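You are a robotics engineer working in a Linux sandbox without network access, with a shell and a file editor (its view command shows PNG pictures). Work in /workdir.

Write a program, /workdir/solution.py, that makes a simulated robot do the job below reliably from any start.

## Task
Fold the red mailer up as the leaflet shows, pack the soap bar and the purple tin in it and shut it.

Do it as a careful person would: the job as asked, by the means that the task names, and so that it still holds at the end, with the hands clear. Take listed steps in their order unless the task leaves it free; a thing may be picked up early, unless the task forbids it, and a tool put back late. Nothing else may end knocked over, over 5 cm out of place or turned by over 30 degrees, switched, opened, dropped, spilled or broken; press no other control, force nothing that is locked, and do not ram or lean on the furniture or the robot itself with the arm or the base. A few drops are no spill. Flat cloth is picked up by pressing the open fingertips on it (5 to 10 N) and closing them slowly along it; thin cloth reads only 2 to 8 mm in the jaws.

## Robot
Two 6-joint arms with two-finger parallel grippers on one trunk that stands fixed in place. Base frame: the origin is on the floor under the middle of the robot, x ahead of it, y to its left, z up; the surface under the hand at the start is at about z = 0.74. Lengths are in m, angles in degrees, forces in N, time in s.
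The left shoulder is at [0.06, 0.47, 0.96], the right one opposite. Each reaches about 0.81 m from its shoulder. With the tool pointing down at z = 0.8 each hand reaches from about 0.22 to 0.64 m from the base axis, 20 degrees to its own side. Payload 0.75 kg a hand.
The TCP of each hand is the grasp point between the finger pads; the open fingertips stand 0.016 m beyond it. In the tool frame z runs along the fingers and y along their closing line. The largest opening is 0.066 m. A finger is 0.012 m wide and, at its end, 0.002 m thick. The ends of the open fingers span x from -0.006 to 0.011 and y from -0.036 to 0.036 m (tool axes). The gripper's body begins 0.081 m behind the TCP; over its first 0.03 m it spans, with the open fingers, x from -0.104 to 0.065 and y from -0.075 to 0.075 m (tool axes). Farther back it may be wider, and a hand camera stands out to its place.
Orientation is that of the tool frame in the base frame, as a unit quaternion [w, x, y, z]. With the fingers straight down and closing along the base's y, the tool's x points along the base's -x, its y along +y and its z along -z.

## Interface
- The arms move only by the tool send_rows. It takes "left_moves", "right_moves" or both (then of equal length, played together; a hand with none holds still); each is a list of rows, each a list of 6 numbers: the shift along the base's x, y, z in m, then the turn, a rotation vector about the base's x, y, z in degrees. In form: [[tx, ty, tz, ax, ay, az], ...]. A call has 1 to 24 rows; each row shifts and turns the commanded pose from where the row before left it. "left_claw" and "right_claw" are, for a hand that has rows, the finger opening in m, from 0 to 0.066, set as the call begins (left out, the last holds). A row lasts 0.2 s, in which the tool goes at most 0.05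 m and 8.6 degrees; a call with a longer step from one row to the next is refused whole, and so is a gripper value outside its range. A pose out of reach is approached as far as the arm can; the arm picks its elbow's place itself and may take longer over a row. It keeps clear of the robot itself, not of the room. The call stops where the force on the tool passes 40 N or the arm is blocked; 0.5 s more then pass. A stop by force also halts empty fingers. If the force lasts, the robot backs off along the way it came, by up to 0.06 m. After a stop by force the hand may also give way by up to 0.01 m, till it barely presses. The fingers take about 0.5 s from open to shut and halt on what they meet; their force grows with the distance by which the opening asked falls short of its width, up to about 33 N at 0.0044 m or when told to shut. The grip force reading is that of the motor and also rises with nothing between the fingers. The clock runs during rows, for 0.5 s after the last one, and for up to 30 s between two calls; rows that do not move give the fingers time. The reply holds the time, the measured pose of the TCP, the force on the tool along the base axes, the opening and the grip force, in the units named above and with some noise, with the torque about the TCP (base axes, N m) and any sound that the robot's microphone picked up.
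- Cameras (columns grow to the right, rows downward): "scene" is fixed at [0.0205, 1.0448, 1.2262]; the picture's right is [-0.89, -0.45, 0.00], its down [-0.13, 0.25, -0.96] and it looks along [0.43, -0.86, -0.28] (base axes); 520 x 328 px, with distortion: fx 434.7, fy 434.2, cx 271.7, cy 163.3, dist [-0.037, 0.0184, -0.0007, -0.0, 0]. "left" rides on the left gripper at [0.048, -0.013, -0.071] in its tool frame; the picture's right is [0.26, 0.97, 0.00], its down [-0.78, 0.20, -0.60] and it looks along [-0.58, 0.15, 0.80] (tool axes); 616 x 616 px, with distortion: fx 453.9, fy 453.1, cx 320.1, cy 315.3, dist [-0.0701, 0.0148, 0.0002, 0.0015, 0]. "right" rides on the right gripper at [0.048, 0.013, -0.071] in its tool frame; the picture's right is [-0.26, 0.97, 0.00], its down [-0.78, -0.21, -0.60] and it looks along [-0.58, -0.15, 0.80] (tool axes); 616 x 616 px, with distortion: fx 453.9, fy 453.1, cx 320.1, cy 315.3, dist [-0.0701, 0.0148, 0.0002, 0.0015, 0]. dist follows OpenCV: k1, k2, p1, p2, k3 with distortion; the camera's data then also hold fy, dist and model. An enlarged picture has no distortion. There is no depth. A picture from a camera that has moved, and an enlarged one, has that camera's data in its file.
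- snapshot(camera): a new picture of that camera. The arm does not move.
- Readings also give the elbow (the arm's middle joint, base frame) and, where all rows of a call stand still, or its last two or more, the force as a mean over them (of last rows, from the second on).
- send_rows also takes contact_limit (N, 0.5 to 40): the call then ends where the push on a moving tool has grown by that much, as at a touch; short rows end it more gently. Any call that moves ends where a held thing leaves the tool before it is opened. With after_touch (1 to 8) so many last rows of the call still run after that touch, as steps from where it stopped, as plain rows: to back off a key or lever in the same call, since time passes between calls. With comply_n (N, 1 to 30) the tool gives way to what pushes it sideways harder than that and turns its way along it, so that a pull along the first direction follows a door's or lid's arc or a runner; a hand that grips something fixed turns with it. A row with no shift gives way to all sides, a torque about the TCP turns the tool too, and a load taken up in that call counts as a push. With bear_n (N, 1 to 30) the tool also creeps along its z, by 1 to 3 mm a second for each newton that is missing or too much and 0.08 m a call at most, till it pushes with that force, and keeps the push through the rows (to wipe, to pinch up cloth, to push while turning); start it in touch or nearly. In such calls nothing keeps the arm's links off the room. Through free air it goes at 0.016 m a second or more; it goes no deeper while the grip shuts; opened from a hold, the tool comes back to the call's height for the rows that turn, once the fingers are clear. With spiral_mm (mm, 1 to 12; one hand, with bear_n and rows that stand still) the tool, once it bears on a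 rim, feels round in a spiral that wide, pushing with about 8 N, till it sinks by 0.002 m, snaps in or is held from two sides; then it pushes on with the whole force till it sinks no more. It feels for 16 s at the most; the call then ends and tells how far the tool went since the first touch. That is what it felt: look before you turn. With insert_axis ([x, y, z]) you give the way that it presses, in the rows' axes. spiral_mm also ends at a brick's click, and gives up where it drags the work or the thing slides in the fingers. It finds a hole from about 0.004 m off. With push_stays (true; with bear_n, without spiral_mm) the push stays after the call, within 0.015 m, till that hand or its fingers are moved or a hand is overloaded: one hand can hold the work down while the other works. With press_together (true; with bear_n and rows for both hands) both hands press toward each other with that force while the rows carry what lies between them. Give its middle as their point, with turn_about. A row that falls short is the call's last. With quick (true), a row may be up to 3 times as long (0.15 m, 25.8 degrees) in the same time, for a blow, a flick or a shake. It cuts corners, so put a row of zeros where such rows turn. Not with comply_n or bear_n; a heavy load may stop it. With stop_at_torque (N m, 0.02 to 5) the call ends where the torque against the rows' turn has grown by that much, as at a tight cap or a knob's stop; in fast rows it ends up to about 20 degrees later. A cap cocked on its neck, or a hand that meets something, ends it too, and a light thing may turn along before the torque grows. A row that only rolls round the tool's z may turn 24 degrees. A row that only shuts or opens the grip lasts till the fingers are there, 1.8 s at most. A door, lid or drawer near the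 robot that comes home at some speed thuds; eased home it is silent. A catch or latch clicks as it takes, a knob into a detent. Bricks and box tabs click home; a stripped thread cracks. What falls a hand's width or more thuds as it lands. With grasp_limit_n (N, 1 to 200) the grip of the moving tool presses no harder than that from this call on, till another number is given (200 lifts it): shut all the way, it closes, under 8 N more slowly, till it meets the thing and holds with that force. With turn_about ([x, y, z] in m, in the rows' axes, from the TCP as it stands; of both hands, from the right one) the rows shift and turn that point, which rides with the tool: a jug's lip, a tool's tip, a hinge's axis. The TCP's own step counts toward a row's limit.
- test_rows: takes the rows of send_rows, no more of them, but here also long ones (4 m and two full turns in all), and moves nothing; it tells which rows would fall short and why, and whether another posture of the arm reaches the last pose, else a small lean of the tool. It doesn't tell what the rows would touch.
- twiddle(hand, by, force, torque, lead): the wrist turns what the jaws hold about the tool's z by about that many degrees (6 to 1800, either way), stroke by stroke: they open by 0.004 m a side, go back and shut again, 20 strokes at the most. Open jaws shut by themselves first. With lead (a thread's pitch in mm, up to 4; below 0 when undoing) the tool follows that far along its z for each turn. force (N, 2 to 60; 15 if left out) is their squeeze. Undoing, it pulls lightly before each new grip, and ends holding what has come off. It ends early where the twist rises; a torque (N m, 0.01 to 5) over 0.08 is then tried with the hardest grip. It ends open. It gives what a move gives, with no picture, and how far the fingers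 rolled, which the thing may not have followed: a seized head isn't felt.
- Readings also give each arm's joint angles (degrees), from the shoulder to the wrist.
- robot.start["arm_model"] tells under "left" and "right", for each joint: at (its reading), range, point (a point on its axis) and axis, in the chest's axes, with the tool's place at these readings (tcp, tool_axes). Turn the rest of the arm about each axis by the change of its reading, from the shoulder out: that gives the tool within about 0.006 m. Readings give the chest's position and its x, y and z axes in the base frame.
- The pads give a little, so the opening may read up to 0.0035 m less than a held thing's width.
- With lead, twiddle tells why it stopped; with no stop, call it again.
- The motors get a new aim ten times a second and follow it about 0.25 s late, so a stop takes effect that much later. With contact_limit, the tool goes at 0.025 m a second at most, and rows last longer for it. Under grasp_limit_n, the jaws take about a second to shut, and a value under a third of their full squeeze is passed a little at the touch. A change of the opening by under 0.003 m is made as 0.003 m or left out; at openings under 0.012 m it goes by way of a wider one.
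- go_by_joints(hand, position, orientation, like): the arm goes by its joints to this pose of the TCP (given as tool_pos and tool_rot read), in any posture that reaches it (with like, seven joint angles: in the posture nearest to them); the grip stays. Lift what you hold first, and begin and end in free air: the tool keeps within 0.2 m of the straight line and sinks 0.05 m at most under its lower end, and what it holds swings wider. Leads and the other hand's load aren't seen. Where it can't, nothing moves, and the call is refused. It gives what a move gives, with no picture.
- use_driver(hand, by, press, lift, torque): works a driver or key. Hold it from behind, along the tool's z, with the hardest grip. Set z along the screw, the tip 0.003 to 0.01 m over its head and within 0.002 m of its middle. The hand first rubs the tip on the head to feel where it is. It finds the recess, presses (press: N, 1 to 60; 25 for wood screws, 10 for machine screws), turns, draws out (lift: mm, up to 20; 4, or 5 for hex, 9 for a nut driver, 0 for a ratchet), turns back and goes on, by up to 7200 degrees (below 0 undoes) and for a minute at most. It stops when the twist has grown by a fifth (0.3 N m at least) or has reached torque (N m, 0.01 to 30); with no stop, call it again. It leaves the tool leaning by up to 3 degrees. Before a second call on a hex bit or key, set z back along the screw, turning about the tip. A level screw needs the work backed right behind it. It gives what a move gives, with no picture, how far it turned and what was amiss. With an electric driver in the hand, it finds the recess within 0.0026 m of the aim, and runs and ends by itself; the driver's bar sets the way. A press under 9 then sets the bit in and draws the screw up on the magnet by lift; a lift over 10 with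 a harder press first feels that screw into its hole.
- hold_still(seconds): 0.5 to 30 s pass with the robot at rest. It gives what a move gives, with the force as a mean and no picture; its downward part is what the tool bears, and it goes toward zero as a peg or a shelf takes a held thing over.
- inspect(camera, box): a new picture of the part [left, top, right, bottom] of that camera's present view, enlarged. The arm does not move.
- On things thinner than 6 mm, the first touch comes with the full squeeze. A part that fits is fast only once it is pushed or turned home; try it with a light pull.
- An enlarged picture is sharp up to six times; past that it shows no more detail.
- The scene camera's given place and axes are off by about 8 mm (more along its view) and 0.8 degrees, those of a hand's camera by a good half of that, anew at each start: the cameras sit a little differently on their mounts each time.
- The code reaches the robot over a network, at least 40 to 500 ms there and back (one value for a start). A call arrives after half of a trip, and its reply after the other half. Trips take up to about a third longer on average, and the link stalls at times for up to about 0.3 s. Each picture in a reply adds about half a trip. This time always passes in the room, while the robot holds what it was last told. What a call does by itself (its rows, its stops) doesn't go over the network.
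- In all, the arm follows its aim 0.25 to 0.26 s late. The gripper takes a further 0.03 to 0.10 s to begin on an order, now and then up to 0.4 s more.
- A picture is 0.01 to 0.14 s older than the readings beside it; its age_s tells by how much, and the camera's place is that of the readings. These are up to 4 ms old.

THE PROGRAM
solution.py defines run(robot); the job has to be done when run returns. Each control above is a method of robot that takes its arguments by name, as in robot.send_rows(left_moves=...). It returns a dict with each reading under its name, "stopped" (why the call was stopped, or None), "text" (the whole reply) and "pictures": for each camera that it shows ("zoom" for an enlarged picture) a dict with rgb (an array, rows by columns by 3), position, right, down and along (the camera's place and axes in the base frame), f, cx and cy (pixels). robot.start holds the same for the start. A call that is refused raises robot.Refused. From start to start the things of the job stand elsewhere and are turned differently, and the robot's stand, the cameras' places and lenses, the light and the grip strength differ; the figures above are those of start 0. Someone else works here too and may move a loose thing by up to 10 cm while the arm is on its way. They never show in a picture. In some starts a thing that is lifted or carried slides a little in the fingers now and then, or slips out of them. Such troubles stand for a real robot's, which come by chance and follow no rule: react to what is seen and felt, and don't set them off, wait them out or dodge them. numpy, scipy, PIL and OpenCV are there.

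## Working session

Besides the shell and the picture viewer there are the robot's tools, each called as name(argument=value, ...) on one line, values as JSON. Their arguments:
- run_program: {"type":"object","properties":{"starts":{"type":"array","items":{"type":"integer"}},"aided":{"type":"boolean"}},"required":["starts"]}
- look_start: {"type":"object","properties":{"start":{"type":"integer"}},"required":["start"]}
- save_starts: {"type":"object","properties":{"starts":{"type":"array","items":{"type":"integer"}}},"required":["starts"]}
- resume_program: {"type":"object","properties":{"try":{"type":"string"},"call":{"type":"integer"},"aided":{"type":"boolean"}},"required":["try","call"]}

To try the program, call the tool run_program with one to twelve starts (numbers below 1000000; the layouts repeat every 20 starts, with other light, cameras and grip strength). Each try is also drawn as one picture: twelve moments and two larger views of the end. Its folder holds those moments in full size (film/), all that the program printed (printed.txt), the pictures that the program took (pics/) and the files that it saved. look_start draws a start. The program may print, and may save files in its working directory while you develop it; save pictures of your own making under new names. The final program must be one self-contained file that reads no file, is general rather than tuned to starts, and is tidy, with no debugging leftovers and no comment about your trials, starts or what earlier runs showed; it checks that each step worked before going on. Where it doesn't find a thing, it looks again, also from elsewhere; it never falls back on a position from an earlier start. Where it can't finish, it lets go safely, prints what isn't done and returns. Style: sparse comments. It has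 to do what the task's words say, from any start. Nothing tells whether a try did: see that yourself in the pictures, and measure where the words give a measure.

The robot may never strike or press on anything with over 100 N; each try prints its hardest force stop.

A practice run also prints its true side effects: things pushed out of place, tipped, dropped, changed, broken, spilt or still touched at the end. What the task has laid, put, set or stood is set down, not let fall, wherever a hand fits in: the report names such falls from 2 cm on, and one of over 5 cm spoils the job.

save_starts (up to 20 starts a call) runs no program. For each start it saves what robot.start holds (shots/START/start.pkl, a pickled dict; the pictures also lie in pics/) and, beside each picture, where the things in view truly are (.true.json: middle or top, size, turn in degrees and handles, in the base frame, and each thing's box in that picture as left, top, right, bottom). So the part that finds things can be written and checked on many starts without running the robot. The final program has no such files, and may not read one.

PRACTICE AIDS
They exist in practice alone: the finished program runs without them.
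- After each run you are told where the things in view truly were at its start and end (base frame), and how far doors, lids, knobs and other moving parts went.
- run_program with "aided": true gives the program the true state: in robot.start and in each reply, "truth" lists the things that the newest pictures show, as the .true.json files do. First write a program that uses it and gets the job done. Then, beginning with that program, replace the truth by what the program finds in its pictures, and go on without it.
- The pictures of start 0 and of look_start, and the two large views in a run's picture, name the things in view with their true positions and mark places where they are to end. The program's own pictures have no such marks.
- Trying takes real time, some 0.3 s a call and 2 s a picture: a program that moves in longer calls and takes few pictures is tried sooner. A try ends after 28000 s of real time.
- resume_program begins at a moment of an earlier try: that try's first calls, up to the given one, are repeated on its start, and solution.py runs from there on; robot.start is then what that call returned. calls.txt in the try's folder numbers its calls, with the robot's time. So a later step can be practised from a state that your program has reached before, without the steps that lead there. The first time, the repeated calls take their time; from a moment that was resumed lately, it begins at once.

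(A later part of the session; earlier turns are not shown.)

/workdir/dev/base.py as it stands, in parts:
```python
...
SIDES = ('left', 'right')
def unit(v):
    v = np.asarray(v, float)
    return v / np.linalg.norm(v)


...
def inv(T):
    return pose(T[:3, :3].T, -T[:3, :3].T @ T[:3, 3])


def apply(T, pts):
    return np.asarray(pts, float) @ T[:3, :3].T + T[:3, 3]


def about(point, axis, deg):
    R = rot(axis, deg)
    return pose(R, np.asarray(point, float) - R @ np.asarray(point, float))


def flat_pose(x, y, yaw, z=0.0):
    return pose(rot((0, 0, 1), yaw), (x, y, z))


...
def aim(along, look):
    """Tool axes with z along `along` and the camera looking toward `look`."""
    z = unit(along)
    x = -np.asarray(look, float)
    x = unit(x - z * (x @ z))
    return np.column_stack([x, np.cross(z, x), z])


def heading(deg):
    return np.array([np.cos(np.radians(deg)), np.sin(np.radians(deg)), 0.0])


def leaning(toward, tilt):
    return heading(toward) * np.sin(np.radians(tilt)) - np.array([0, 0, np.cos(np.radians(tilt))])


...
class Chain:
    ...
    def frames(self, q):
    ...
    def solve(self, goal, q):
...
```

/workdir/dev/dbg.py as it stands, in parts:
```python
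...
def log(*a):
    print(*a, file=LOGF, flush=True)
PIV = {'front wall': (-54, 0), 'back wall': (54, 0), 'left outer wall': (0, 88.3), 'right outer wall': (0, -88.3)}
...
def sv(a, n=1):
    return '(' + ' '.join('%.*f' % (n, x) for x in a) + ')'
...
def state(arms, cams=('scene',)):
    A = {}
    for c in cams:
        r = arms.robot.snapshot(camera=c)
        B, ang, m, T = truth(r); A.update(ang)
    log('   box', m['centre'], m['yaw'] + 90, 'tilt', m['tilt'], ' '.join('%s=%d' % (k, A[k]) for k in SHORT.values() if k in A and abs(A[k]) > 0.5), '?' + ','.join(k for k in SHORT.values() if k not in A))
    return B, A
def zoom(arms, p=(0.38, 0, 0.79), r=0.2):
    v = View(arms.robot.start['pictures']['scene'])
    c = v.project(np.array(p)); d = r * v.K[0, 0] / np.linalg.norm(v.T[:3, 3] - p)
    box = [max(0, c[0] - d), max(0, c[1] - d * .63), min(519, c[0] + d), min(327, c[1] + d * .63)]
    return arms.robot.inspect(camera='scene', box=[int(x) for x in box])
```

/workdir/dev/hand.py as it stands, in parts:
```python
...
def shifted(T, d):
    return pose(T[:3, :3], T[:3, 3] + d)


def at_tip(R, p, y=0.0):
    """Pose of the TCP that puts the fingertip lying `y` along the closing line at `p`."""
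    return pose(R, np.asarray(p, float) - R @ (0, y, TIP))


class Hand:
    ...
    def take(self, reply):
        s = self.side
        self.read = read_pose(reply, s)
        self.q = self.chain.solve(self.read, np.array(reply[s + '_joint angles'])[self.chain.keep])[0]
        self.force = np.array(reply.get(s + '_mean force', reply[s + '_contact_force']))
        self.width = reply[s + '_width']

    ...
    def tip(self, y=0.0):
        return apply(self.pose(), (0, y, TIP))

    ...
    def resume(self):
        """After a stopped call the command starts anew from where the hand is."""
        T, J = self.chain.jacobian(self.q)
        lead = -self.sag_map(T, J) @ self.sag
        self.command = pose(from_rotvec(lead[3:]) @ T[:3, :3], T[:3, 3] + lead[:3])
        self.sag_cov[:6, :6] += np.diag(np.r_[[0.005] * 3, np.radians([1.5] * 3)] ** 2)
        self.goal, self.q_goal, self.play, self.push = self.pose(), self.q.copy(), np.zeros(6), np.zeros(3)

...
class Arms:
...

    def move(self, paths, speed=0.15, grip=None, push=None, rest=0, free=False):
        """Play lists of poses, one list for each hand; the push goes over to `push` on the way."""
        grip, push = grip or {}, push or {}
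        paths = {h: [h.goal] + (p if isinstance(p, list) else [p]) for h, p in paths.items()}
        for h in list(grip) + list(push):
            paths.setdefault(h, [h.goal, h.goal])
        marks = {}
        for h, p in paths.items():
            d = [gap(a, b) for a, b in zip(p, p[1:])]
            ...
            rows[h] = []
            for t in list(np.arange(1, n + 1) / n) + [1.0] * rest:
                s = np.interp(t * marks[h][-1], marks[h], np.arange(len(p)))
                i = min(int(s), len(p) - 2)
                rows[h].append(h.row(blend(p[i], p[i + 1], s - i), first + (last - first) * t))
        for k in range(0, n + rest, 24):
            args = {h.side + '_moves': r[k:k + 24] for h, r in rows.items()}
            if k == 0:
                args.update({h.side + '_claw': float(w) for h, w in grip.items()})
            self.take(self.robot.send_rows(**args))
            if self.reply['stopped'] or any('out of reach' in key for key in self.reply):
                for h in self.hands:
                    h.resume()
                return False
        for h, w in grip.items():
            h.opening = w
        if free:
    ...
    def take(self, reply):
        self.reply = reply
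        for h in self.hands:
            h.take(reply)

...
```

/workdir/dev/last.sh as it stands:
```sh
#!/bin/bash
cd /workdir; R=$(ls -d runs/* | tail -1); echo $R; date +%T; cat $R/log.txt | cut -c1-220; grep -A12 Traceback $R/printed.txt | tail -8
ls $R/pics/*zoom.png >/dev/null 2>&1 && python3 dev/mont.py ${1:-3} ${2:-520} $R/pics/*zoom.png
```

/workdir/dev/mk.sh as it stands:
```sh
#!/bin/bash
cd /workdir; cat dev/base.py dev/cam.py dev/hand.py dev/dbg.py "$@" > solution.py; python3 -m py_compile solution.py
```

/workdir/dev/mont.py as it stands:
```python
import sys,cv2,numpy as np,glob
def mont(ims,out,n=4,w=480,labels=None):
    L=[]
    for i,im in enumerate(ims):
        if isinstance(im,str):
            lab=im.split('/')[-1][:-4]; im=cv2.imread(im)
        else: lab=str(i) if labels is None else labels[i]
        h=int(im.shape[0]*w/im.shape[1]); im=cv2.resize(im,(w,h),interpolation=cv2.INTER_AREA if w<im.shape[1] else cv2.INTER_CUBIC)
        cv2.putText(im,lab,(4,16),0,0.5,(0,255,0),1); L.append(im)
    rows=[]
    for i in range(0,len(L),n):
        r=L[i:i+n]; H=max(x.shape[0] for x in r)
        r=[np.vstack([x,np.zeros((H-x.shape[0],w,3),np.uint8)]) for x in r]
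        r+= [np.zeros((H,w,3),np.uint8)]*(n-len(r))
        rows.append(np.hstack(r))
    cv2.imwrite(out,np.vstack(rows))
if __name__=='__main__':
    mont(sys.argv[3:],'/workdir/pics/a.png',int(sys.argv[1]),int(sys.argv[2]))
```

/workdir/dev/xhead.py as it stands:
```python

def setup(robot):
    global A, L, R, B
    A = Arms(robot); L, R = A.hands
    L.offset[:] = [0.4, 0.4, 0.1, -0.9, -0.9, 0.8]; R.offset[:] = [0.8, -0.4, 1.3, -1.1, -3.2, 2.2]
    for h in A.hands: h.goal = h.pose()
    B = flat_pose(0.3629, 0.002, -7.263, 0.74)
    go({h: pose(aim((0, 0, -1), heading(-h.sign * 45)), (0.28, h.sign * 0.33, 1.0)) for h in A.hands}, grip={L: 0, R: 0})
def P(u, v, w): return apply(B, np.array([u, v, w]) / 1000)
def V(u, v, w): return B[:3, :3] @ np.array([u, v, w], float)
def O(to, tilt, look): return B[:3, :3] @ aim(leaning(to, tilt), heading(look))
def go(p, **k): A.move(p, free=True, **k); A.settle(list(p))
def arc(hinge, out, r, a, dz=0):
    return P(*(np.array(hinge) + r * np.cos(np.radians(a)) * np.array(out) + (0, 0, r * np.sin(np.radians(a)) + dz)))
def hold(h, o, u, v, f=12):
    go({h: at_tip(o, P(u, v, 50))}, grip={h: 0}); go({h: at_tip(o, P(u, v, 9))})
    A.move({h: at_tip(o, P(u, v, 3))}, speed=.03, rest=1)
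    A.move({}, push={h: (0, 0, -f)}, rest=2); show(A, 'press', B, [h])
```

View /workdir/runs/012_start1/film.png

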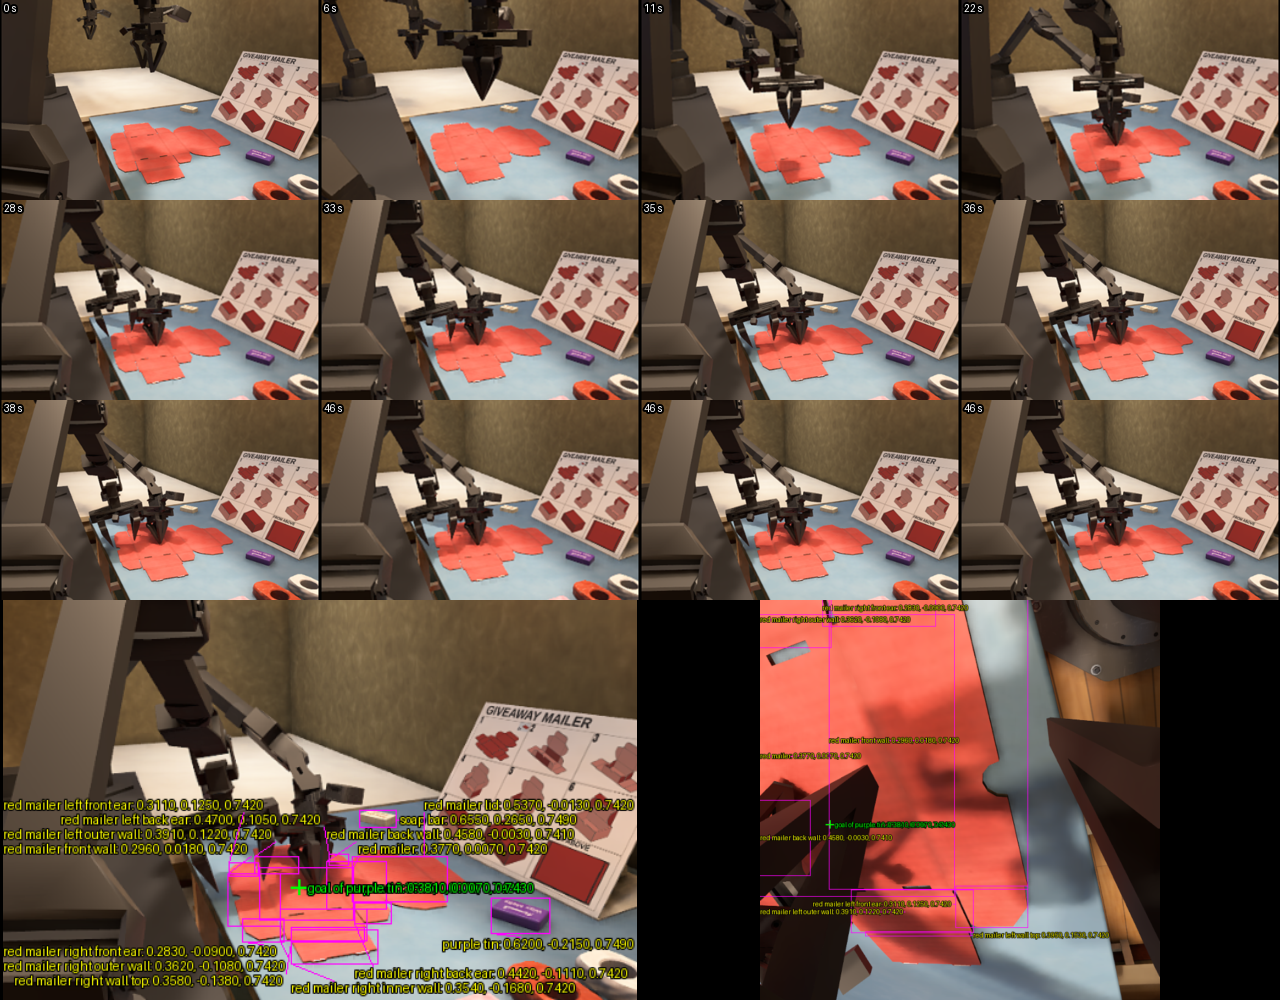

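```bash
cd /workdir; cat > dev/geom.py <<'EOF'
# offline geometry: hands, arms, box; clearance and drawing
import sys, pickle, numpy as np, cv2
from scipy.spatial import ConvexHull
exec(open('/workdir/dev/base.py').read()); exec(open('/workdir/dev/cam.py').read()); exec(open('/workdir/dev/hand.py').read())
np.set_printoptions(suppress=True, linewidth=200, precision=1)
START = pickle.load(open('/workdir/shots/1/start.pkl', 'rb'))
CH = {s: Chain(START, s) for s in SIDES}
def boxpts(x, y, z): return np.array([(a, b, c) for a in x for b in y for c in z], float)
def cyl(p, q, r, n=8):
    p, q = np.array(p, float), np.array(q, float); d = unit(q - p); a = unit(np.cross(d, [0.3, 0.5, 0.8])); b = np.cross(d, a)
    ring = np.array([np.cos(t) * a + np.sin(t) * b for t in np.arange(n) * 2 * np.pi / n]) * r
    return np.vstack([p + ring, q + ring])
def gripper(w):
    h = w * 500
    P = {}
    for s in (1, -1):
        P['f%+d' % s] = np.vstack([boxpts((-4, 9), (s * h, s * (h + 2.5)), (16.5,)), boxpts((-19, 23), (s * (h + 4), s * (h + 23)), (-30,)), boxpts((-25, 28), (s * (h + 6), s * (h + 27)), (-52, -72))])
    P['rail'] = boxpts((-37, 33), (-75, 75), (-72, -100))
    P['motor'] = cyl((0, 0, -97), (0, 0, -175), 33)
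    P['block'] = np.vstack([boxpts((-60, -110), (-22, 22), (-90, -137)), boxpts((-30,), (-15, 15), (-100, -120))])
    P['cam'] = boxpts((33, 65), (-28, 28), (-68, -95))
    return {k: v / 1000 for k, v in P.items()}
def hand_parts(T, w, side=None, q=None):
    P = {k: apply(T, v) for k, v in gripper(w).items()}
    if side:
        q, miss = CH[side].solve(T, q if q is not None else seed(side, T))
        _, pts, ax = CH[side].frames(q)
        P['wrist'] = cyl(pts[4] - ax[4] * .035, pts[4] + ax[4] * .035, .035)
        P['fore'] = cyl(pts[3] - (pts[4] - pts[3]) * 1.3, pts[4], .033)
        P['upper'] = cyl(pts[1], pts[2], .035)
        return P, q, miss
    return P
def seed(side, T):
    c = CH[side]; w = T[:3, 3] - .205 * T[:3, 2]
    best = None
    for q6 in (-90, 0, 90):
        q = np.array([-np.degrees(np.arctan2(w[1] - c.point[0][1], w[0] - c.point[0][0])), 30, 70, 0, 70, q6])
        q, m = c.solve(T, q)
        sc = m * 1000 + abs(q[3]) / 90 + abs(q[5]) / 400
        if best is None or sc < best[0]: best = (sc, q)
    return best[1]
HALF = dict(
 floor=[(-54, -88.3), (54, -88.3), (54, 88.3), (-54, 88.3)],
 F=[(-108.5, -84.8), (-54, -84.8), (-54, 84.8), (-108.5, 84.8)], B=[(54, -84.8), (109, -84.8), (109, 84.8), (54, 84.8)],
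 lid=[(109, -76.9), (213.5, -76.9), (213.5, 76.9), (109, 76.9)],
 tuck=[(213.5, -71.5), (241, -71.5), (251, -69), (258, -62), (261, -52), (261, 52), (258, 62), (251, 69), (241, 71.5), (213.5, 71.5)],
 Fe=[(-106.8, 84.8), (-105, 110), (-91, 135), (-60, 135), (-56, 131), (-56, 84.8)], Be=[(106.8, 84.8), (105, 110), (91, 135), (60, 135), (56, 131), (56, 84.8)],
 O=[(-54.3, 88.3), (-54.3, 143.4), (54.3, 143.4), (54.3, 88.3)], T=[(-50.5, 143.4), (-50.3, 150), (50.3, 150), (50.5, 143.4)],
 I=[(-50.3, 150), (-48, 202.5), (48, 202.5), (50.3, 150)], t1=[(19, 202.5), (21, 205.5), (36, 205.5), (38, 202.5)], t2=[(-19, 202.5), (-21, 205.5), (-36, 205.5), (-38, 202.5)],
 W=[(111, 76.9), (114, 88), (122, 100), (137, 112), (154, 122), (190, 122), (205, 76.9)])
def panel_frames(a):
    g = lambda k: a.get(k, 0)
    def H(p, ax, d): return about(np.array([p[0], p[1], 1.5]) / 1000, ax, d)
    T = {'floor': np.eye(4), 'F': H((-54, 0), (0, 1, 0), g('F')), 'B': H((54, 0), (0, -1, 0), g('B'))}
    T['lid'] = T['B'] @ H((109, 0), (0, -1, 0), g('lid')); T['tuck'] = T['lid'] @ H((213.5, 0), (0, -1, 0), g('tuck'))
    for c, s in (('l', 1), ('r', -1)):
        for k, par, v in (('Fe', 'F', 84.8), ('Be', 'B', 84.8), ('O', 'floor', 88.3), ('T', c + 'O', 143.4), ('I', c + 'T', 150), ('W', 'lid', 76.9)):
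            T[c + k] = T[par] @ H((0, s * v), (s, 0, 0), g(c + k))
        T[c + 't1'] = T[c + 't2'] = T[c + 'I']
    return T
def box_parts(B, a):
    P = {}
    for k, T in panel_frames(a).items():
        o = np.array(HALF[k] if k in HALF else HALF[k[1:]], float)
        if k not in HALF and k[0] == 'r': o = o * (1, -1)
        P[k] = apply(B @ T, np.vstack([np.c_[o, np.full(len(o), z)] for z in (0, 3)]) / 1000)
    return P
def cdist(A, B, it=40):
    """distance of two convex hulls (Frank-Wolfe on the difference); negative: rough depth"""
    d = A.mean(0) - B.mean(0)
    from scipy.optimize import nnls
    D = (A[:, None] - B[None]).reshape(-1, 3)
    try: eq = ConvexHull(D).equations
    except Exception: eq = ConvexHull(D, qhull_options='QJ').equations
    m = eq[:, 3].max()
    if m <= 0: return m
    x, _ = nnls(np.vstack([D.T, np.ones(len(D)) * 10]), [0, 0, 0, 10])
    return np.linalg.norm(D.T @ x)
def clear(P, Q, skip=lambda a, b: False, far=.04):
    best = (far, '', '')
    for a, A in P.items():
        for b, Bq in Q.items():
            if skip(a, b): continue
            lo = np.maximum(A.min(0) - Bq.max(0), Bq.min(0) - A.max(0)).max()
            if lo > max(best[0], 0): continue
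            d = cdist(A, Bq)
            if d < best[0]: best = (d, a, b)
    return best
def draw(groups, eye, at, size=(600, 450), f=None, label=''):
    eye, at = np.array(eye, float), np.array(at, float); z = unit(at - eye); x = unit(np.cross(z, (0, 0, 1)) if abs(z[2]) < .999 else np.array([0, -1., 0])); y = np.cross(z, x)
    f = f or size[0] * np.linalg.norm(at - eye) / .55
    img = np.full((size[1], size[0], 3), (200, 170, 140), np.uint8); Z = np.zeros((size[1], size[0]))
    gx, gy = np.meshgrid(np.arange(size[0]), np.arange(size[1]))
    for parts, col in groups:
        for V in parts.values():
            h = ConvexHull(V); C = (V - eye) @ np.array([x, y, z]).T; px = C[:, :2] / C[:, 2:] * f + np.array(size) / 2
            for s, e in zip(h.simplices, h.equations):
                if e[:3] @ eye + e[3] < 0 or C[s, 2].min() < .02: continue
                lo = np.clip(px[s].min(0).astype(int), 0, size); hi = np.clip(px[s].max(0).astype(int) + 2, 0, size)
                if (hi <= lo).any(): continue
                m = np.zeros((hi[1] - lo[1], hi[0] - lo[0]), np.uint8); cv2.fillConvexPoly(m, np.round((px[s] - lo) * 16).astype(np.int32), 1, shift=4)
                n = np.array([x, y, z]) @ e[:3]; d = n @ C[s[0]]
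                sl = (slice(lo[1], hi[1]), slice(lo[0], hi[0]))
                iz = np.clip((n[0] * (gx[sl] - size[0] / 2) / f + n[1] * (gy[sl] - size[1] / 2) / f + n[2]) / d, 1 / C[s, 2].max(), 1 / C[s, 2].min())
                k = (m > 0) & (iz > Z[sl]); Z[sl][k] = iz[k]
                img[sl][k] = np.array(col) * (.55 + .45 * e[:3] @ unit([-.3, -.5, .8]))
    cv2.putText(img, label, (5, 18), 0, .5, (0, 0, 0), 1)
    return img
def scene(B, a, hands, label='', views=((-.6, -.5, .45), (0, -1, .02)), at=None, size=(600, 450), span=.55):
    G = [(box_parts(B, a), (70, 80, 240))]
    for s, (T, w) in hands.items(): G.append((hand_parts(T, w, s)[0], (90, 160, 90) if s == 'left' else (170, 110, 90)))
    at = apply(B, (0, 0, .07)) if at is None else at
    return [draw(G, at + B[:3, :3] @ unit(v) * 1.5, at, size, size[0] * 1.5 / span, label) for v in views]
def save(imgs, n=2, path='/workdir/pics/a.png'):
    imgs = list(imgs) + [imgs[0] * 0] * (-len(imgs) % n)
    cv2.imwrite(path, np.vstack([np.hstack(imgs[i:i + n]) for i in range(0, len(imgs), n)]))
def report(B, a, hands):
    P = {s: hand_parts(T, w, s) for s, (T, w) in hands.items()}; bp = box_parts(B, a); out = ''
    fm = lambda c: '%.0f %s-%s' % (c[0] * 1000, c[1], c[2])
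    for s, (p, q, miss) in P.items():
        out += '%s q%s miss%.0f table %.0f box %s | ' % (s[0], np.round(q).astype(int), miss * 1000, min(v[:, 2].min() for k, v in p.items() if k[0:2] not in ('f+', 'f-')) * 1000 - 740, fm(clear(p, bp)))
    if len(P) == 2: out += 'hands ' + fm(clear(P['left'][0], P['right'][0]))
    return out
EOF
cat > dev/g1.py <<'EOF'
exec(open('/workdir/dev/geom.py').read())
B = flat_pose(0.3629, 0.002, -7.263, 0.74)
def P(u, v, w): return apply(B, np.array([u, v, w]) / 1000)
def O(to, tilt, look): return B[:3, :3] @ aim(leaning(to, tilt), heading(look))
I=[]
for oL,oR in ((O(-90,30,-60),O(0,8,90)),(O(-125,40,-35),O(0,8,-90)),(O(-135,40,-45),O(45,12,90)),(O(-135,40,-135),O(45,12,90))):
    y = -0.033 * np.sign(oR[:, 1] @ B[:3,0])
    H={'left':(at_tip(oL,P(25,-20,3)),0),'right':(at_tip(oR,P(-108,-22,0),y),.066)}
    print(report(B,{},H))
    H2={'left':H['left'],'right':(at_tip(oR,P(-54-38,-22,38),y),.066)}
    print('  ',report(B,{},H2))
    I+=scene(B,{},H,size=(500,330),span=.7)
save(I)
EOF
python3 dev/g1.py
```

```text
l q[ 49  50  76  36  39 -41] miss0 table 41 box -5 f+1-floor | r q[ 67  46  79 -10  54 -10] miss0 table 81 box -0 f+1-F | hands -32 rail-rail
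   l q[ 49  50  76  36  39 -41] miss0 table 41 box -5 f+1-floor | r q[ 65  42  77  -9  59 -13] miss0 table 119 box 34 f+1-F | hands -28 rail-f-1
l q[ 43  65  49  43  71 -16] miss0 table 22 box -2 f+1-floor | r q[ 67  46  79 -10  54 170] miss0 table 81 box -0 f-1-F | hands 13 rail-rail
   l q[ 43  65  49  43  71 -16] miss0 table 22 box -2 f+1-floor | r q[ 65  42  77  -9  59 167] miss0 table 119 box 34 f-1-F | hands 5 rail-rail
l q[ 43  70  32  40  84 -17] miss45 table 22 box -2 f+1-floor | r q[ 66  41  89  -9  40 -11] miss0 table 73 box -0 f+1-F | hands 18 rail-rail
   l q[ 43  70  32  40  84 -17] miss45 table 22 box -2 f+1-floor | r q[ 64  37  87  -8  45 -14] miss0 table 111 box 33 f+1-F | hands 16 rail-f-1
l q[  43   70   32   40   84 -107] miss44 table 26 box -6 f+1-floor | r q[ 66  41  89  -9  40 -11] miss0 table 73 box -0 f+1-F | hands 27 block-rail
   l q[  43   70   32   40   84 -107] miss44 table 26 box -6 f+1-floor | r q[ 64  37  87  -8  45 -14] miss0 table 111 box 33 f+1-F | hands -2 block-rail
```

View /workdir/pics/a.png

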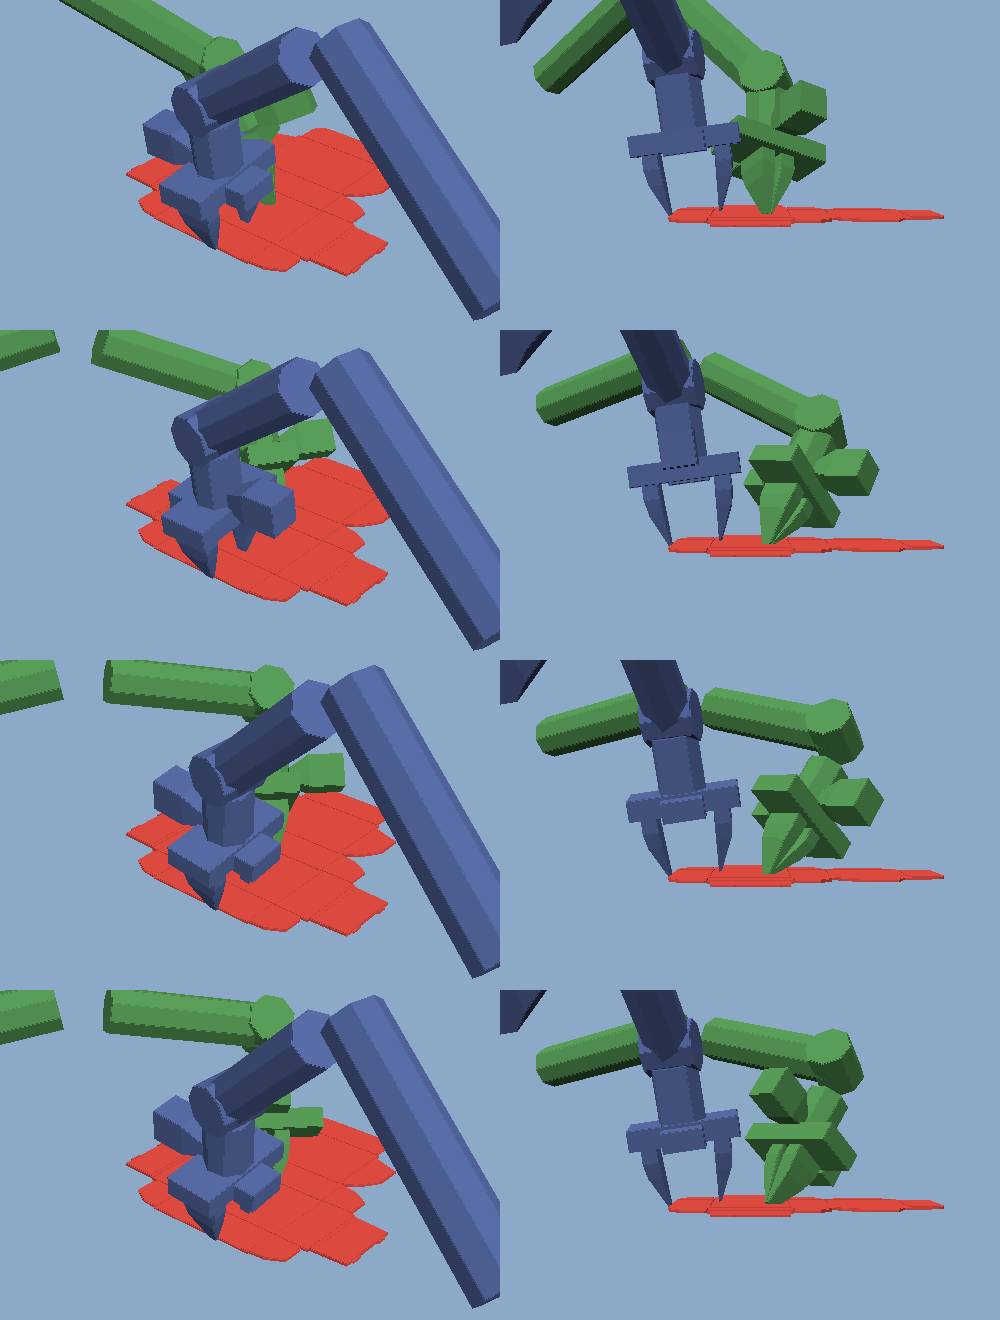

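```bash
cd /workdir; python3 - <<'EOF'
s=open('dev/hand.py').read()
s=s.replace("rest=0, free=False):","rest=0, free=False, **extra):")
s=s.replace("                args.update({h.side + '_claw': float(w) for h, w in grip.items()})","                args.update({h.side + '_claw': float(w) for h, w in grip.items()}, **extra)")
open('dev/hand.py','w').write(s)
EOF
cat > dev/exp7.py <<'EOF'

def run(robot):
    setup(robot)
    h = R; o = O(180, -2.5, 90); y = 0.033 * np.sign(o[:, 1] @ V(1, 0, 0))
    go({L: at_tip(O(-90, 45, -90), P(-70, 190, 40))}, grip={L: .066})
    go({h: at_tip(o, P(-46, -40, 60), y)}, grip={h: .066})
    go({h: at_tip(o, P(-46, -40, 9), y)})
    A.move({h: at_tip(o, P(-46, -40, 3), y)}, speed=.03, rest=1)
    def rep(t):
        w = h.width / 2 * np.sign(y)
        log(t, 'far', sv(apply(inv(B), h.tip(w)) * 1000), 'near', sv(apply(inv(B), h.tip(-w)) * 1000), sv(h.force), 'w %.1f' % (h.width * 1000), A.reply['right_finger_force']); state(A); robot.snapshot(camera='left')
    A.move({}, push={h: (0, 0, -12)}, rest=2); rep('press')
    A.move({}, grip={h: 0.03}, rest=5, grasp_limit_n=8); rep('pinch')
    T0 = shifted(h.goal, V(0.002, 0, 0))
    piv = P(-50, 0, 2)
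    for a0, a1 in ((0, 10), (10, 25), (25, 40)):
        A.move({h: [about(piv, V(0, 1, 0), a) @ T0 for a in np.linspace(a0, a1, 4)[1:]]}, speed=.05); rep(a1)
    zoom(A, P(-54, -30, 20), .15)
    A.move({}, grip={h: .066}, push={h: (0, 0, 0)}, rest=2); rep('open')
    A.move({h: shifted(h.goal, V(-.02, 0, .04))}, speed=.1); rep('off')
    A.take(robot.hold_still(seconds=5)); state(A)
    zoom(A, P(-54, -30, 20), .15)
EOF
dev/mk.sh dev/xhead.py dev/exp7.py
```

```text
(no output)
```

run_program(starts=[1], aided=true)

```text
start 1: the program ran to its end; ended at 45 s after 37 calls; force stops 0; side effects: none; picture: runs/013_start1/film.png
truly, at the start (base frame, m): red mailer middle [0.363, 0.002, 0.741], turned -97.0 degrees; soap bar middle [0.655, 0.265, 0.749], turned -63.0 degrees; red mailer inside top [0.367, 0.001, 0.743], turned -97.0 degrees; purple tin middle [0.62, -0.215, 0.749], turned 115.0 degrees; red mailer right outer wall middle [0.348, -0.113, 0.741], turned to -0.0 degrees (shut 90.0, open 0.0); red mailer right wall top middle [0.345, -0.144, 0.741], turned to 0.0 degrees (shut 90.0, open 0.0); red mailer right front ear middle [0.27, -0.096, 0.741], turned to -0.0 degrees (shut 90.0, open 0.0); red mailer right inner wall middle [0.341, -0.174, 0.741], turned to 0.0 degrees (shut 90.0, open 0.0); red mailer right back ear middle [0.429, -0.116, 0.741], turned to 0.0 degrees (shut 90.0, open 0.0); red mailer front wall middle [0.282, 0.012, 0.741], turned to 0.0 degrees (shut 90.0, open 0.0); red mailer back wall middle [0.444, -0.008, 0.741], turned to -0.0 degrees (shut 90.0, open 0.0); red mailer right lid wing middle [0.512, -0.115, 0.741], turned to 0.0 degrees (shut 90.0, open 0.0); red mailer lid middle [0.523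, -0.018, 0.741], turned to -0.0 degrees (shut 90.0, open 0.0); red mailer left outer wall middle [0.378, 0.117, 0.741], turned to -0.0 degrees (shut 90.0, open 0.0); red mailer left front ear middle [0.297, 0.12, 0.741], turned to -0.0 degrees (shut 90.0, open 0.0); red mailer left back ear middle [0.456, 0.1, 0.741], turned to 0.0 degrees (shut 90.0, open 0.0)
truly, at the end (base frame, m): red mailer middle [0.362, 0.002, 0.742], turned -97.0 degrees; soap bar middle [0.655, 0.265, 0.749], turned -63.0 degrees; red mailer inside top [0.366, 0.002, 0.743], turned -97.0 degrees; purple tin middle [0.62, -0.215, 0.749], turned 115.0 degrees; red mailer front wall middle [0.283, 0.013, 0.75], turned to 17.2 degrees (shut 90.0, open 0.0); red mailer right front ear middle [0.27, -0.095, 0.749], turned to 0.0 degrees (shut 90.0, open 0.0); red mailer left inner wall middle [0.385, 0.178, 0.742], turned to -0.0 degrees (shut 90.0, open 0.0); red mailer left wall top middle [0.381, 0.148, 0.742], turned to -0.0 degrees (shut 90.0, open 0.0); red mailer left front ear middle [0.298, 0.12, 0.749], turned to 0.0 degrees (shut 90.0, open 0.0); red mailer left outer wall middle [0.377, 0.117, 0.742], turned to 0.0 degrees (shut 90.0, open 0.0); red mailer right outer wall middle [0.347, -0.113, 0.742], turned to 0.0 degrees (shut 90.0, open 0.0); red mailer right wall top middle [0.343, -0.143, 0.742], turned to -0.0 degrees (shut 90.0, open 0.0); red mailer right inner wall middle [0.339, -0.174, 0.742], turned to -0.0 degrees (shut 90.0, open 0.0); red mailer back wall middle [0.443, -0.009, 0.742], turned to -0.0 degrees (shut 90.0, open 0.0); red mailer left back ear middle [0.456, 0.099, 0.742], turned to 0.0 degrees (shut 90.0, open 0.0); red mailer right back ear middle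 [0.428, -0.116, 0.742], turned to 0.0 degrees (shut 90.0, open 0.0)
truly, parts that move: red mailer right outer wall turns from 90 (shut) to 0 (open) degrees: -0 at the start, -0 to -0 on the way, 0 at the end; red mailer right wall top turns from 90 (shut) to 0 (open) degrees: 0 at the start, 0 to 0 on the way, -0 at the end; red mailer right front ear turns from 90 (shut) to 0 (open) degrees: -0 at the start, -0 to -0 on the way, 0 at the end; red mailer right inner wall turns from 90 (shut) to 0 (open) degrees: 0 at the start, 0 to 0 on the way, -0 at the end; red mailer right back ear turns from 90 (shut) to 0 (open) degrees: 0 at the start, 0 to 0 on the way, 0 at the end; red mailer front wall turns from 90 (shut) to 0 (open) degrees: 0 at the start, 0 to 42.5 on the way, 17.2 at the end; red mailer back wall turns from 90 (shut) to 0 (open) degrees: -0 at the start, -0 to -0 on the way, -0 at the end; red mailer right lid wing turns from 90 (shut) to 0 (open) degrees: 0 at the start, 0 to 0 on the way, 0 at the end
```

```bash
cd /workdir; dev/last.sh; R=$(ls -d runs/* | tail -1); python3 dev/mont.py 4 380 $(ls $R/pics/*left.png | tail -n +2) $R/pics/*zoom.png
```

```text
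runs/013_start1
14:35:38
press far (-46.0 -41.7 2.8) near (-111.8 -41.8 0.1) (-0.2 -1.2 25.2) w 65.8 0.0
   box [0.363, 0.002, 0.741] -7.0 tilt 0  ?lid,tuck,lW,rW
pinch far (-50.4 -41.4 2.7) near (-111.1 -41.5 0.2) (-3.7 -3.8 25.3) w 60.8 6.6
   box [0.36, 0.002, 0.742] -7.0 tilt 0  ?lid,tuck,lW,rW
10 far (-50.4 -41.2 2.7) near (-108.8 -41.2 10.2) (-7.5 -8.5 22.5) w 58.8 6.9
   box [0.36, 0.002, 0.741] -7.0 tilt 0 F=10 ?lid,tuck,lW,rW
25 far (-50.1 -40.6 2.9) near (-103.7 -40.8 24.9) (-8.5 -8.1 22.5) w 58.0 6.6
   box [0.36, 0.003, 0.741] -7.0 tilt 0 F=26 ?lid,tuck,lW,rW
40 far (-50.3 -40.0 3.6) near (-95.6 -40.2 37.5) (-7.7 -4.2 21.1) w 56.6 6.8
   box [0.361, 0.003, 0.741] -7.0 tilt 0 F=42 ?lid,tuck,lW,rW
open far (-46.9 -38.3 3.7) near (-98.2 -38.6 43.6) (-3.1 -2.4 7.0) w 65.0 0.1
   box [0.364, 0.003, 0.742] -8.0 tilt 0 F=17 ?lid,tuck,lW,rW
off far (-65.1 -42.1 32.0) near (-117.2 -41.5 72.6) (4.2 4.2 -2.0) w 66.1 0.1
   box [0.362, 0.002, 0.742] -7.0 tilt 0 F=17 ?lid,tuck,lW,rW
   box [0.362, 0.002, 0.742] -7.0 tilt 0 F=17 ?lid,tuck,lW,rW
```

View /workdir/pics/a.png

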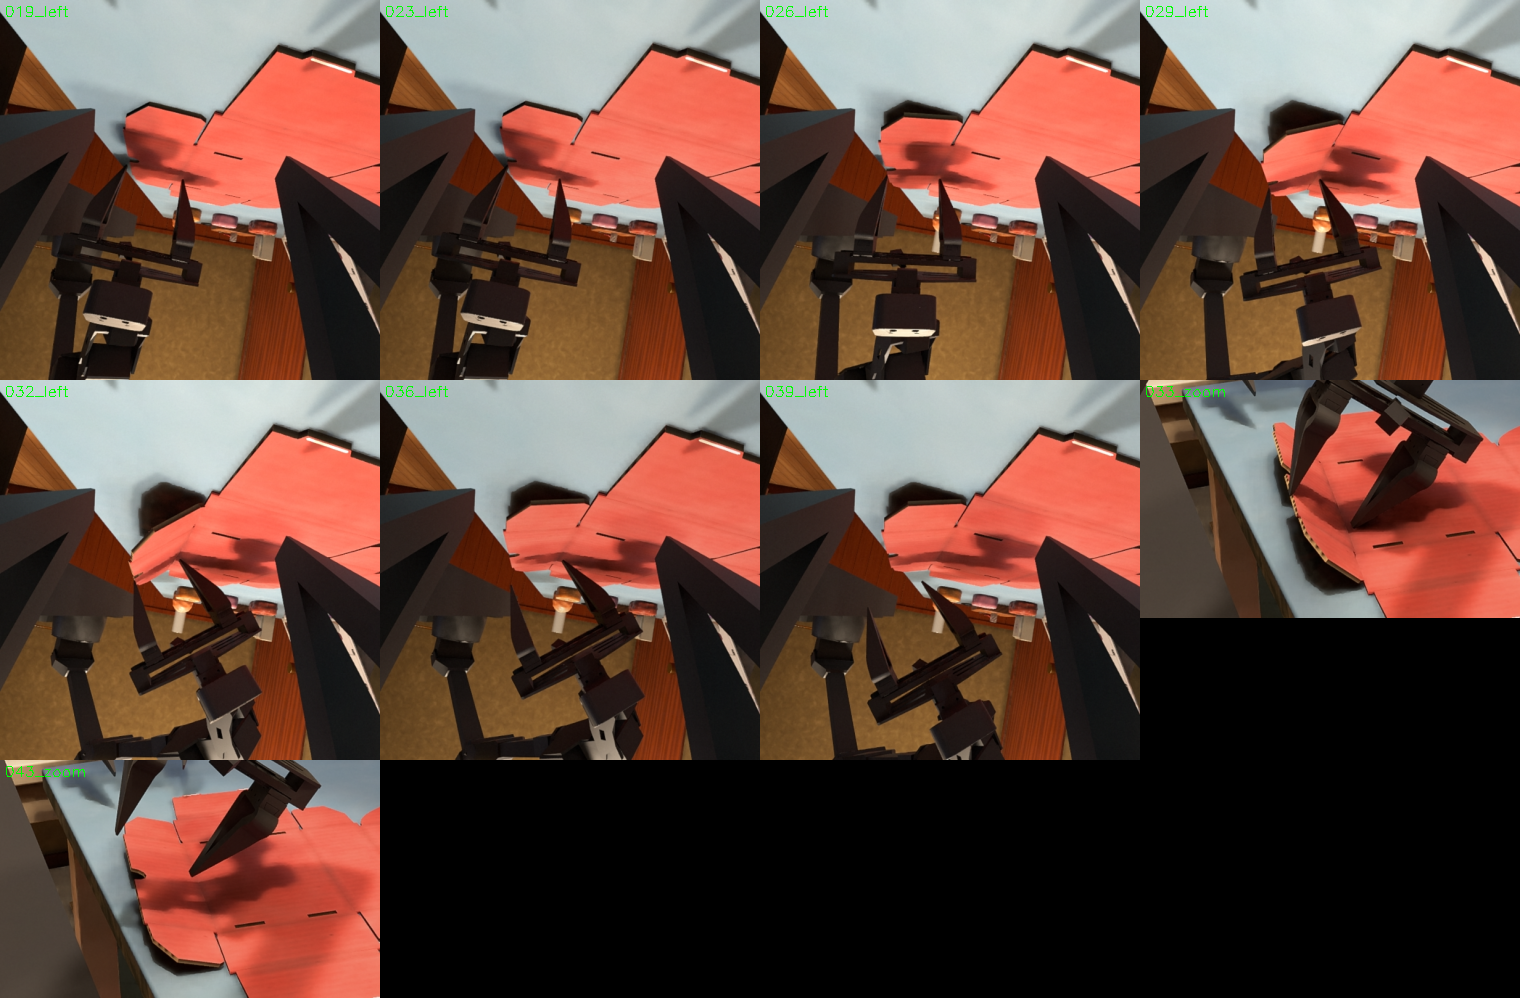

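```bash
cd /workdir
cat > dev/rec.py <<'EOF'


class Recorder:
    def __init__(self, robot):
        import shutil
        self.robot, self.Refused, self.n, self.upto = robot, robot.Refused, 0, 0
        self.start = robot.start
        if 'arm_model' not in robot.start or robot.start['time'] > 0.5:
            folder, upto = open('/workdir/dev/resume.txt').read().split()
            self.upto = int(upto); self.tape = open('/workdir/runs/%s/tape.pkl' % folder, 'rb')
            self.start = pickle.load(self.tape)
        self.out = open('tape.pkl', 'wb'); pickle.dump(self.start, self.out)
    def __getattr__(self, name):
        def call(**k):
            if name == 'test_rows': return self.robot.test_rows(**k)
            self.n += 1
            if self.n <= self.upto:
                was, r = pickle.load(self.tape)
                assert was == name, (self.n, was, name)
                if self.n == self.upto: log('---- resumed at', self.n)
            else:
                r = dict(getattr(self.robot, name)(**k))
            pickle.dump((name, r), self.out); self.out.flush()
            return r
        return call
_run = run
def run(robot):
    global REC
    REC = Recorder(robot)
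    _run(REC)
EOF
cat > dev/mk.sh <<'EOF'
#!/bin/bash
cd /workdir; cat dev/base.py dev/cam.py dev/hand.py dev/dbg.py "$@" dev/rec.py > solution.py; python3 -m py_compile solution.py
EOF
sed -i "s/    print(\*a, file=LOGF, flush=True)/    print('%d:' % REC.n, *a, file=LOGF, flush=True)/" dev/dbg.py
cat > dev/exp7.py <<'EOF'

def run(robot):
    setup(robot)
    h = R; o = O(180, -2.5, 90); y = 0.033 * np.sign(o[:, 1] @ V(1, 0, 0))
    go({L: at_tip(O(-90, 45, -90), P(-70, 190, 40))}, grip={L: .066})
    go({h: at_tip(o, P(-46, -40, 60), y)}, grip={h: .066})
    go({h: at_tip(o, P(-46, -40, 9), y)})
    A.move({h: at_tip(o, P(-46, -40, 3), y)}, speed=.03, rest=1)
    def rep(t):
        w = h.width / 2 * np.sign(y)
        log(t, 'far', sv(apply(inv(B), h.tip(w)) * 1000), 'near', sv(apply(inv(B), h.tip(-w)) * 1000), sv(h.force), 'w %.1f' % (h.width * 1000), A.reply['right_finger_force']); state(A)
    A.move({}, push={h: (0, 0, -12)}, rest=2)
    A.move({}, grip={h: 0.03}, rest=5, grasp_limit_n=8)
    T0 = shifted(h.goal, V(0.002, 0, 0))
    piv = P(-50, 0, 2)
    A.move({h: [about(piv, V(0, 1, 0), a) @ T0 for a in np.linspace(0, 47, 8)[1:]]}, speed=.05); rep('up')
    A.move({}, grip={h: .066}, push={h: (0, 0, 0)}, rest=2, grasp_limit_n=200); rep('open')
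    A.move({h: shifted(h.goal, V(-.02, 0, .04))}, speed=.1); rep('off')
    o = O(70, 20, 90)
    go({h: at_tip(o, P(-120, -40, 70), -y)})
    hold(L, O(-115, 42, -25), 35, 10, 10)
    go({h: at_tip(o, P(-120, -40, 8), -y)})
    edge = lambda a, r=54: P(-54 - r * np.cos(np.radians(a)), -40, 1.5 + r * np.sin(np.radians(a)) - 10)
    a = 15
    for top in (60, 90, 90, 115, 135):
        A.move({h: [at_tip(o, edge(x), -y) for x in np.linspace(a, top, 8)]}, speed=.06, rest=1); rep(top)
        zoom(A, P(-54, -30, 20), .15)
        a = max(15, top * .4 - 10)
        A.move({h: [at_tip(o, edge(x, 60), -y) for x in np.linspace(top, a, 8)]}, speed=.1, rest=2); rep('back')
    A.take(robot.hold_still(seconds=20)); state(A)
    zoom(A, P(-54, -30, 20), .15)
EOF
dev/mk.sh dev/xhead.py dev/exp7.py
cat > dev/g1.py <<'EOF'
exec(open('/workdir/dev/geom.py').read())
B = flat_pose(0.3629, 0.002, -7.263, 0.74)
def P(u, v, w): return apply(B, np.array([u, v, w]) / 1000)
def O(to, tilt, look): return B[:3, :3] @ aim(leaning(to, tilt), heading(look))
edge = lambda a, r=54: P(-54 - r * np.cos(np.radians(a)), -40, 1.5 + r * np.sin(np.radians(a)) - 10)
for oL,oR in ((O(-115,42,-25),O(70,20,90)),(O(-100,42,-10),O(60,30,90)),(O(-100,42,-100),O(60,30,90))):
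  for a in (15,60,90,115,135):
    y = -0.033 * np.sign(oR[:, 1] @ B[:3,0])
    H={'left':(at_tip(oL,P(35,10,3)),0),'right':(at_tip(oR,edge(a),y),.066)}
    print(a,report(B,{'F':a},H))
EOF
python3 dev/g1.py
```

```text
15 l q[ 39  58  65  49  62 -19] miss0 table 18 box -2 f+1-floor | r q[ 63  35 103   0  23 -21] miss0 table 64 box 1 f+1-F | hands 40 -
60 l q[ 39  58  65  49  62 -19] miss0 table 18 box -2 f+1-floor | r q[ 60  31 100   2  28 -26] miss0 table 97 box 0 f+1-F | hands 40 -
90 l q[ 39  58  65  49  62 -19] miss0 table 18 box -2 f+1-floor | r q[ 57  32  97   4  31 -30] miss0 table 104 box -2 f+1-F | hands 40 -
115 l q[ 39  58  65  49  62 -19] miss0 table 18 box -2 f+1-floor | r q[ 54  34  94   6  32 -34] miss0 table 99 box -8 f+1-F | hands 39 rail-f-1
135 l q[ 39  58  65  49  62 -19] miss0 table 18 box -2 f+1-floor | r q[ 52  37  92   7  32 -37] miss0 table 89 box -10 f+1-F | hands 33 rail-block
15 l q[ 40  52  79  57  47 -17] miss0 table 18 box -2 f+1-floor | r q[ 66  32 111 -42  10  19] miss0 table 53 box 2 f+1-F | hands 40 -
60 l q[ 40  52  79  57  47 -17] miss0 table 18 box -2 f+1-floor | r q[ 63  28 109 -21  14  -5] miss0 table 85 box 2 f+1-F | hands 40 -
90 l q[ 40  52  79  57  47 -17] miss0 table 18 box -2 f+1-floor | r q[ 59  29 106 -12  15 -17] miss0 table 93 box -3 f+1-F | hands 40 -
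115 l q[ 40  52  79  57  47 -17] miss0 table 18 box -2 f+1-floor | r q[ 56  31 104  -6  15 -25] miss0 table 88 box -9 f+1-F | hands 40 -
135 l q[ 40  52  79  57  47 -17] miss0 table 18 box -2 f+1-floor | r q[ 54  33 102  -3  15 -30] miss0 table 77 box -12 f+1-F | hands 40 -
15 l q[  40   52   79   57   47 -107] miss0 table 22 box -6 f+1-floor | r q[ 66  32 111 -42  10  19] miss0 table 53 box 2 f+1-F | hands 40 -
60 l q[  40   52   79   57   47 -107] miss0 table 22 box -6 f+1-floor | r q[ 63  28 109 -21  14  -5] miss0 table 85 box 2 f+1-F | hands 40 -
90 l q[  40   52   79   57   47 -107] miss0 table 22 box -6 f+1-floor | r q[ 59  29 106 -12  15 -17] miss0 table 93 box -3 f+1-F | hands 40 -
115 l q[  40   52   79   57   47 -107] miss0 table 22 box -6 f+1-floor | r q[ 56  31 104  -6  15 -25] miss0 table 88 box -9 f+1-F | hands 38 block-block
135 l q[  40   52   79   57   47 -107] miss0 table 22 box -6 f+1-floor | r q[ 54  33 102  -3  15 -30] miss0 table 77 box -12 f+1-F | hands 20 block-block
```

run_program(starts=[1], aided=true)

```text
start 1: the program ran to its end; ended at 101 s after 65 calls; force stops 0; side effects: gift box is still touched; picture: runs/014_start1/film.png
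truly, at the start (base frame, m): red mailer middle [0.363, 0.002, 0.741], turned -97.0 degrees; soap bar middle [0.655, 0.265, 0.749], turned -63.0 degrees; red mailer inside top [0.367, 0.001, 0.743], turned -97.0 degrees; purple tin middle [0.62, -0.215, 0.749], turned 115.0 degrees; red mailer right outer wall middle [0.348, -0.113, 0.741], turned to -0.0 degrees (shut 90.0, open 0.0); red mailer right wall top middle [0.345, -0.144, 0.741], turned to 0.0 degrees (shut 90.0, open 0.0); red mailer right front ear middle [0.27, -0.096, 0.741], turned to -0.0 degrees (shut 90.0, open 0.0); red mailer right inner wall middle [0.341, -0.174, 0.741], turned to 0.0 degrees (shut 90.0, open 0.0); red mailer right back ear middle [0.429, -0.116, 0.741], turned to 0.0 degrees (shut 90.0, open 0.0); red mailer front wall middle [0.282, 0.012, 0.741], turned to 0.0 degrees (shut 90.0, open 0.0); red mailer back wall middle [0.444, -0.008, 0.741], turned to -0.0 degrees (shut 90.0, open 0.0); red mailer right lid wing middle [0.512, -0.115, 0.741], turned to 0.0 degrees (shut 90.0, open 0.0); red mailer lid middle [0.523, -0.018, 0.741], turned to -0.0 degrees (shut 90.0, open 0.0); red mailer left outer wall middle [0.378, 0.117, 0.741], turned to -0.0 degrees (shut 90.0, open 0.0); red mailer left front ear middle [0.297, 0.12, 0.741], turned to -0.0 degrees (shut 90.0, open 0.0); red mailer left back ear middle [0.456, 0.1, 0.741], turned to 0.0 degrees (shut 90.0, open 0.0)
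truly, at the end (base frame, m): red mailer middle [0.364, -0.014, 0.741], turned -99.0 degrees; soap bar middle [0.655, 0.265, 0.749], turned -63.0 degrees; red mailer inside top [0.368, -0.015, 0.743], turned -99.0 degrees; purple tin middle [0.62, -0.215, 0.749], turned 115.0 degrees; red mailer front wall middle [0.302, -0.005, 0.767], turned to 70.8 degrees (shut 90.0, open 0.0); red mailer back wall middle [0.445, -0.027, 0.742], turned to 0.1 degrees (shut 90.0, open 0.0); red mailer right front ear middle [0.286, -0.112, 0.766], turned to -0.8 degrees (shut 90.0, open 0.0); red mailer left back ear middle [0.459, 0.081, 0.742], turned to 1.2 degrees (shut 90.0, open 0.0); red mailer left outer wall middle [0.381, 0.1, 0.742], turned to 0.2 degrees (shut 90.0, open 0.0); red mailer left wall top middle [0.386, 0.131, 0.742], turned to 0.1 degrees (shut 90.0, open 0.0); red mailer right outer wall middle [0.347, -0.129, 0.742], turned to 0.0 degrees (shut 90.0, open 0.0); red mailer left front ear middle [0.318, 0.102, 0.766], turned to -0.8 degrees (shut 90.0, open 0.0); red mailer lid middle [0.524, -0.038, 0.742], turned to 0.0 degrees (shut 90.0, open 0.0); red mailer left lid wing middle [0.539, 0.057, 0.742], turned to 0.2 degrees (shut 90.0, open 0.0); red mailer right wall top middle [0.342, -0.16, 0.742], turned to 0.3 degrees (shut 90.0, open 0.0); red mailer left inner wall middle [0.39, 0.161, 0.742], turned to -0.1 degrees (shut 90.0, open 0.0)
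truly, parts that move: red mailer right outer wall turns from 90 (shut) to 0 (open) degrees: -0 at the start, -0 to 0.5 on the way, 0 at the end; red mailer right wall top turns from 90 (shut) to 0 (open) degrees: 0 at the start, 0 to 0.3 on the way, 0.3 at the end; red mailer right front ear turns from 90 (shut) to 0 (open) degrees: -0 at the start, -5 to -0 on the way, -0.8 at the end; red mailer right inner wall turns from 90 (shut) to 0 (open) degrees: 0 at the start, 0 to 0.3 on the way, 0.3 at the end; red mailer right back ear turns from 90 (shut) to 0 (open) degrees: 0 at the start, 0 to 0.5 on the way, 0.3 at the end; red mailer front wall turns from 90 (shut) to 0 (open) degrees: 0 at the start, 0 to 137.4 on the way, 70.8 at the end; red mailer back wall turns from 90 (shut) to 0 (open) degrees: -0 at the start, -0.1 to 0.2 on the way, 0.1 at the end; red mailer right lid wing turns from 90 (shut) to 0 (open) degrees: 0 at the start, 0 to 0 on the way, 0 at the end
```

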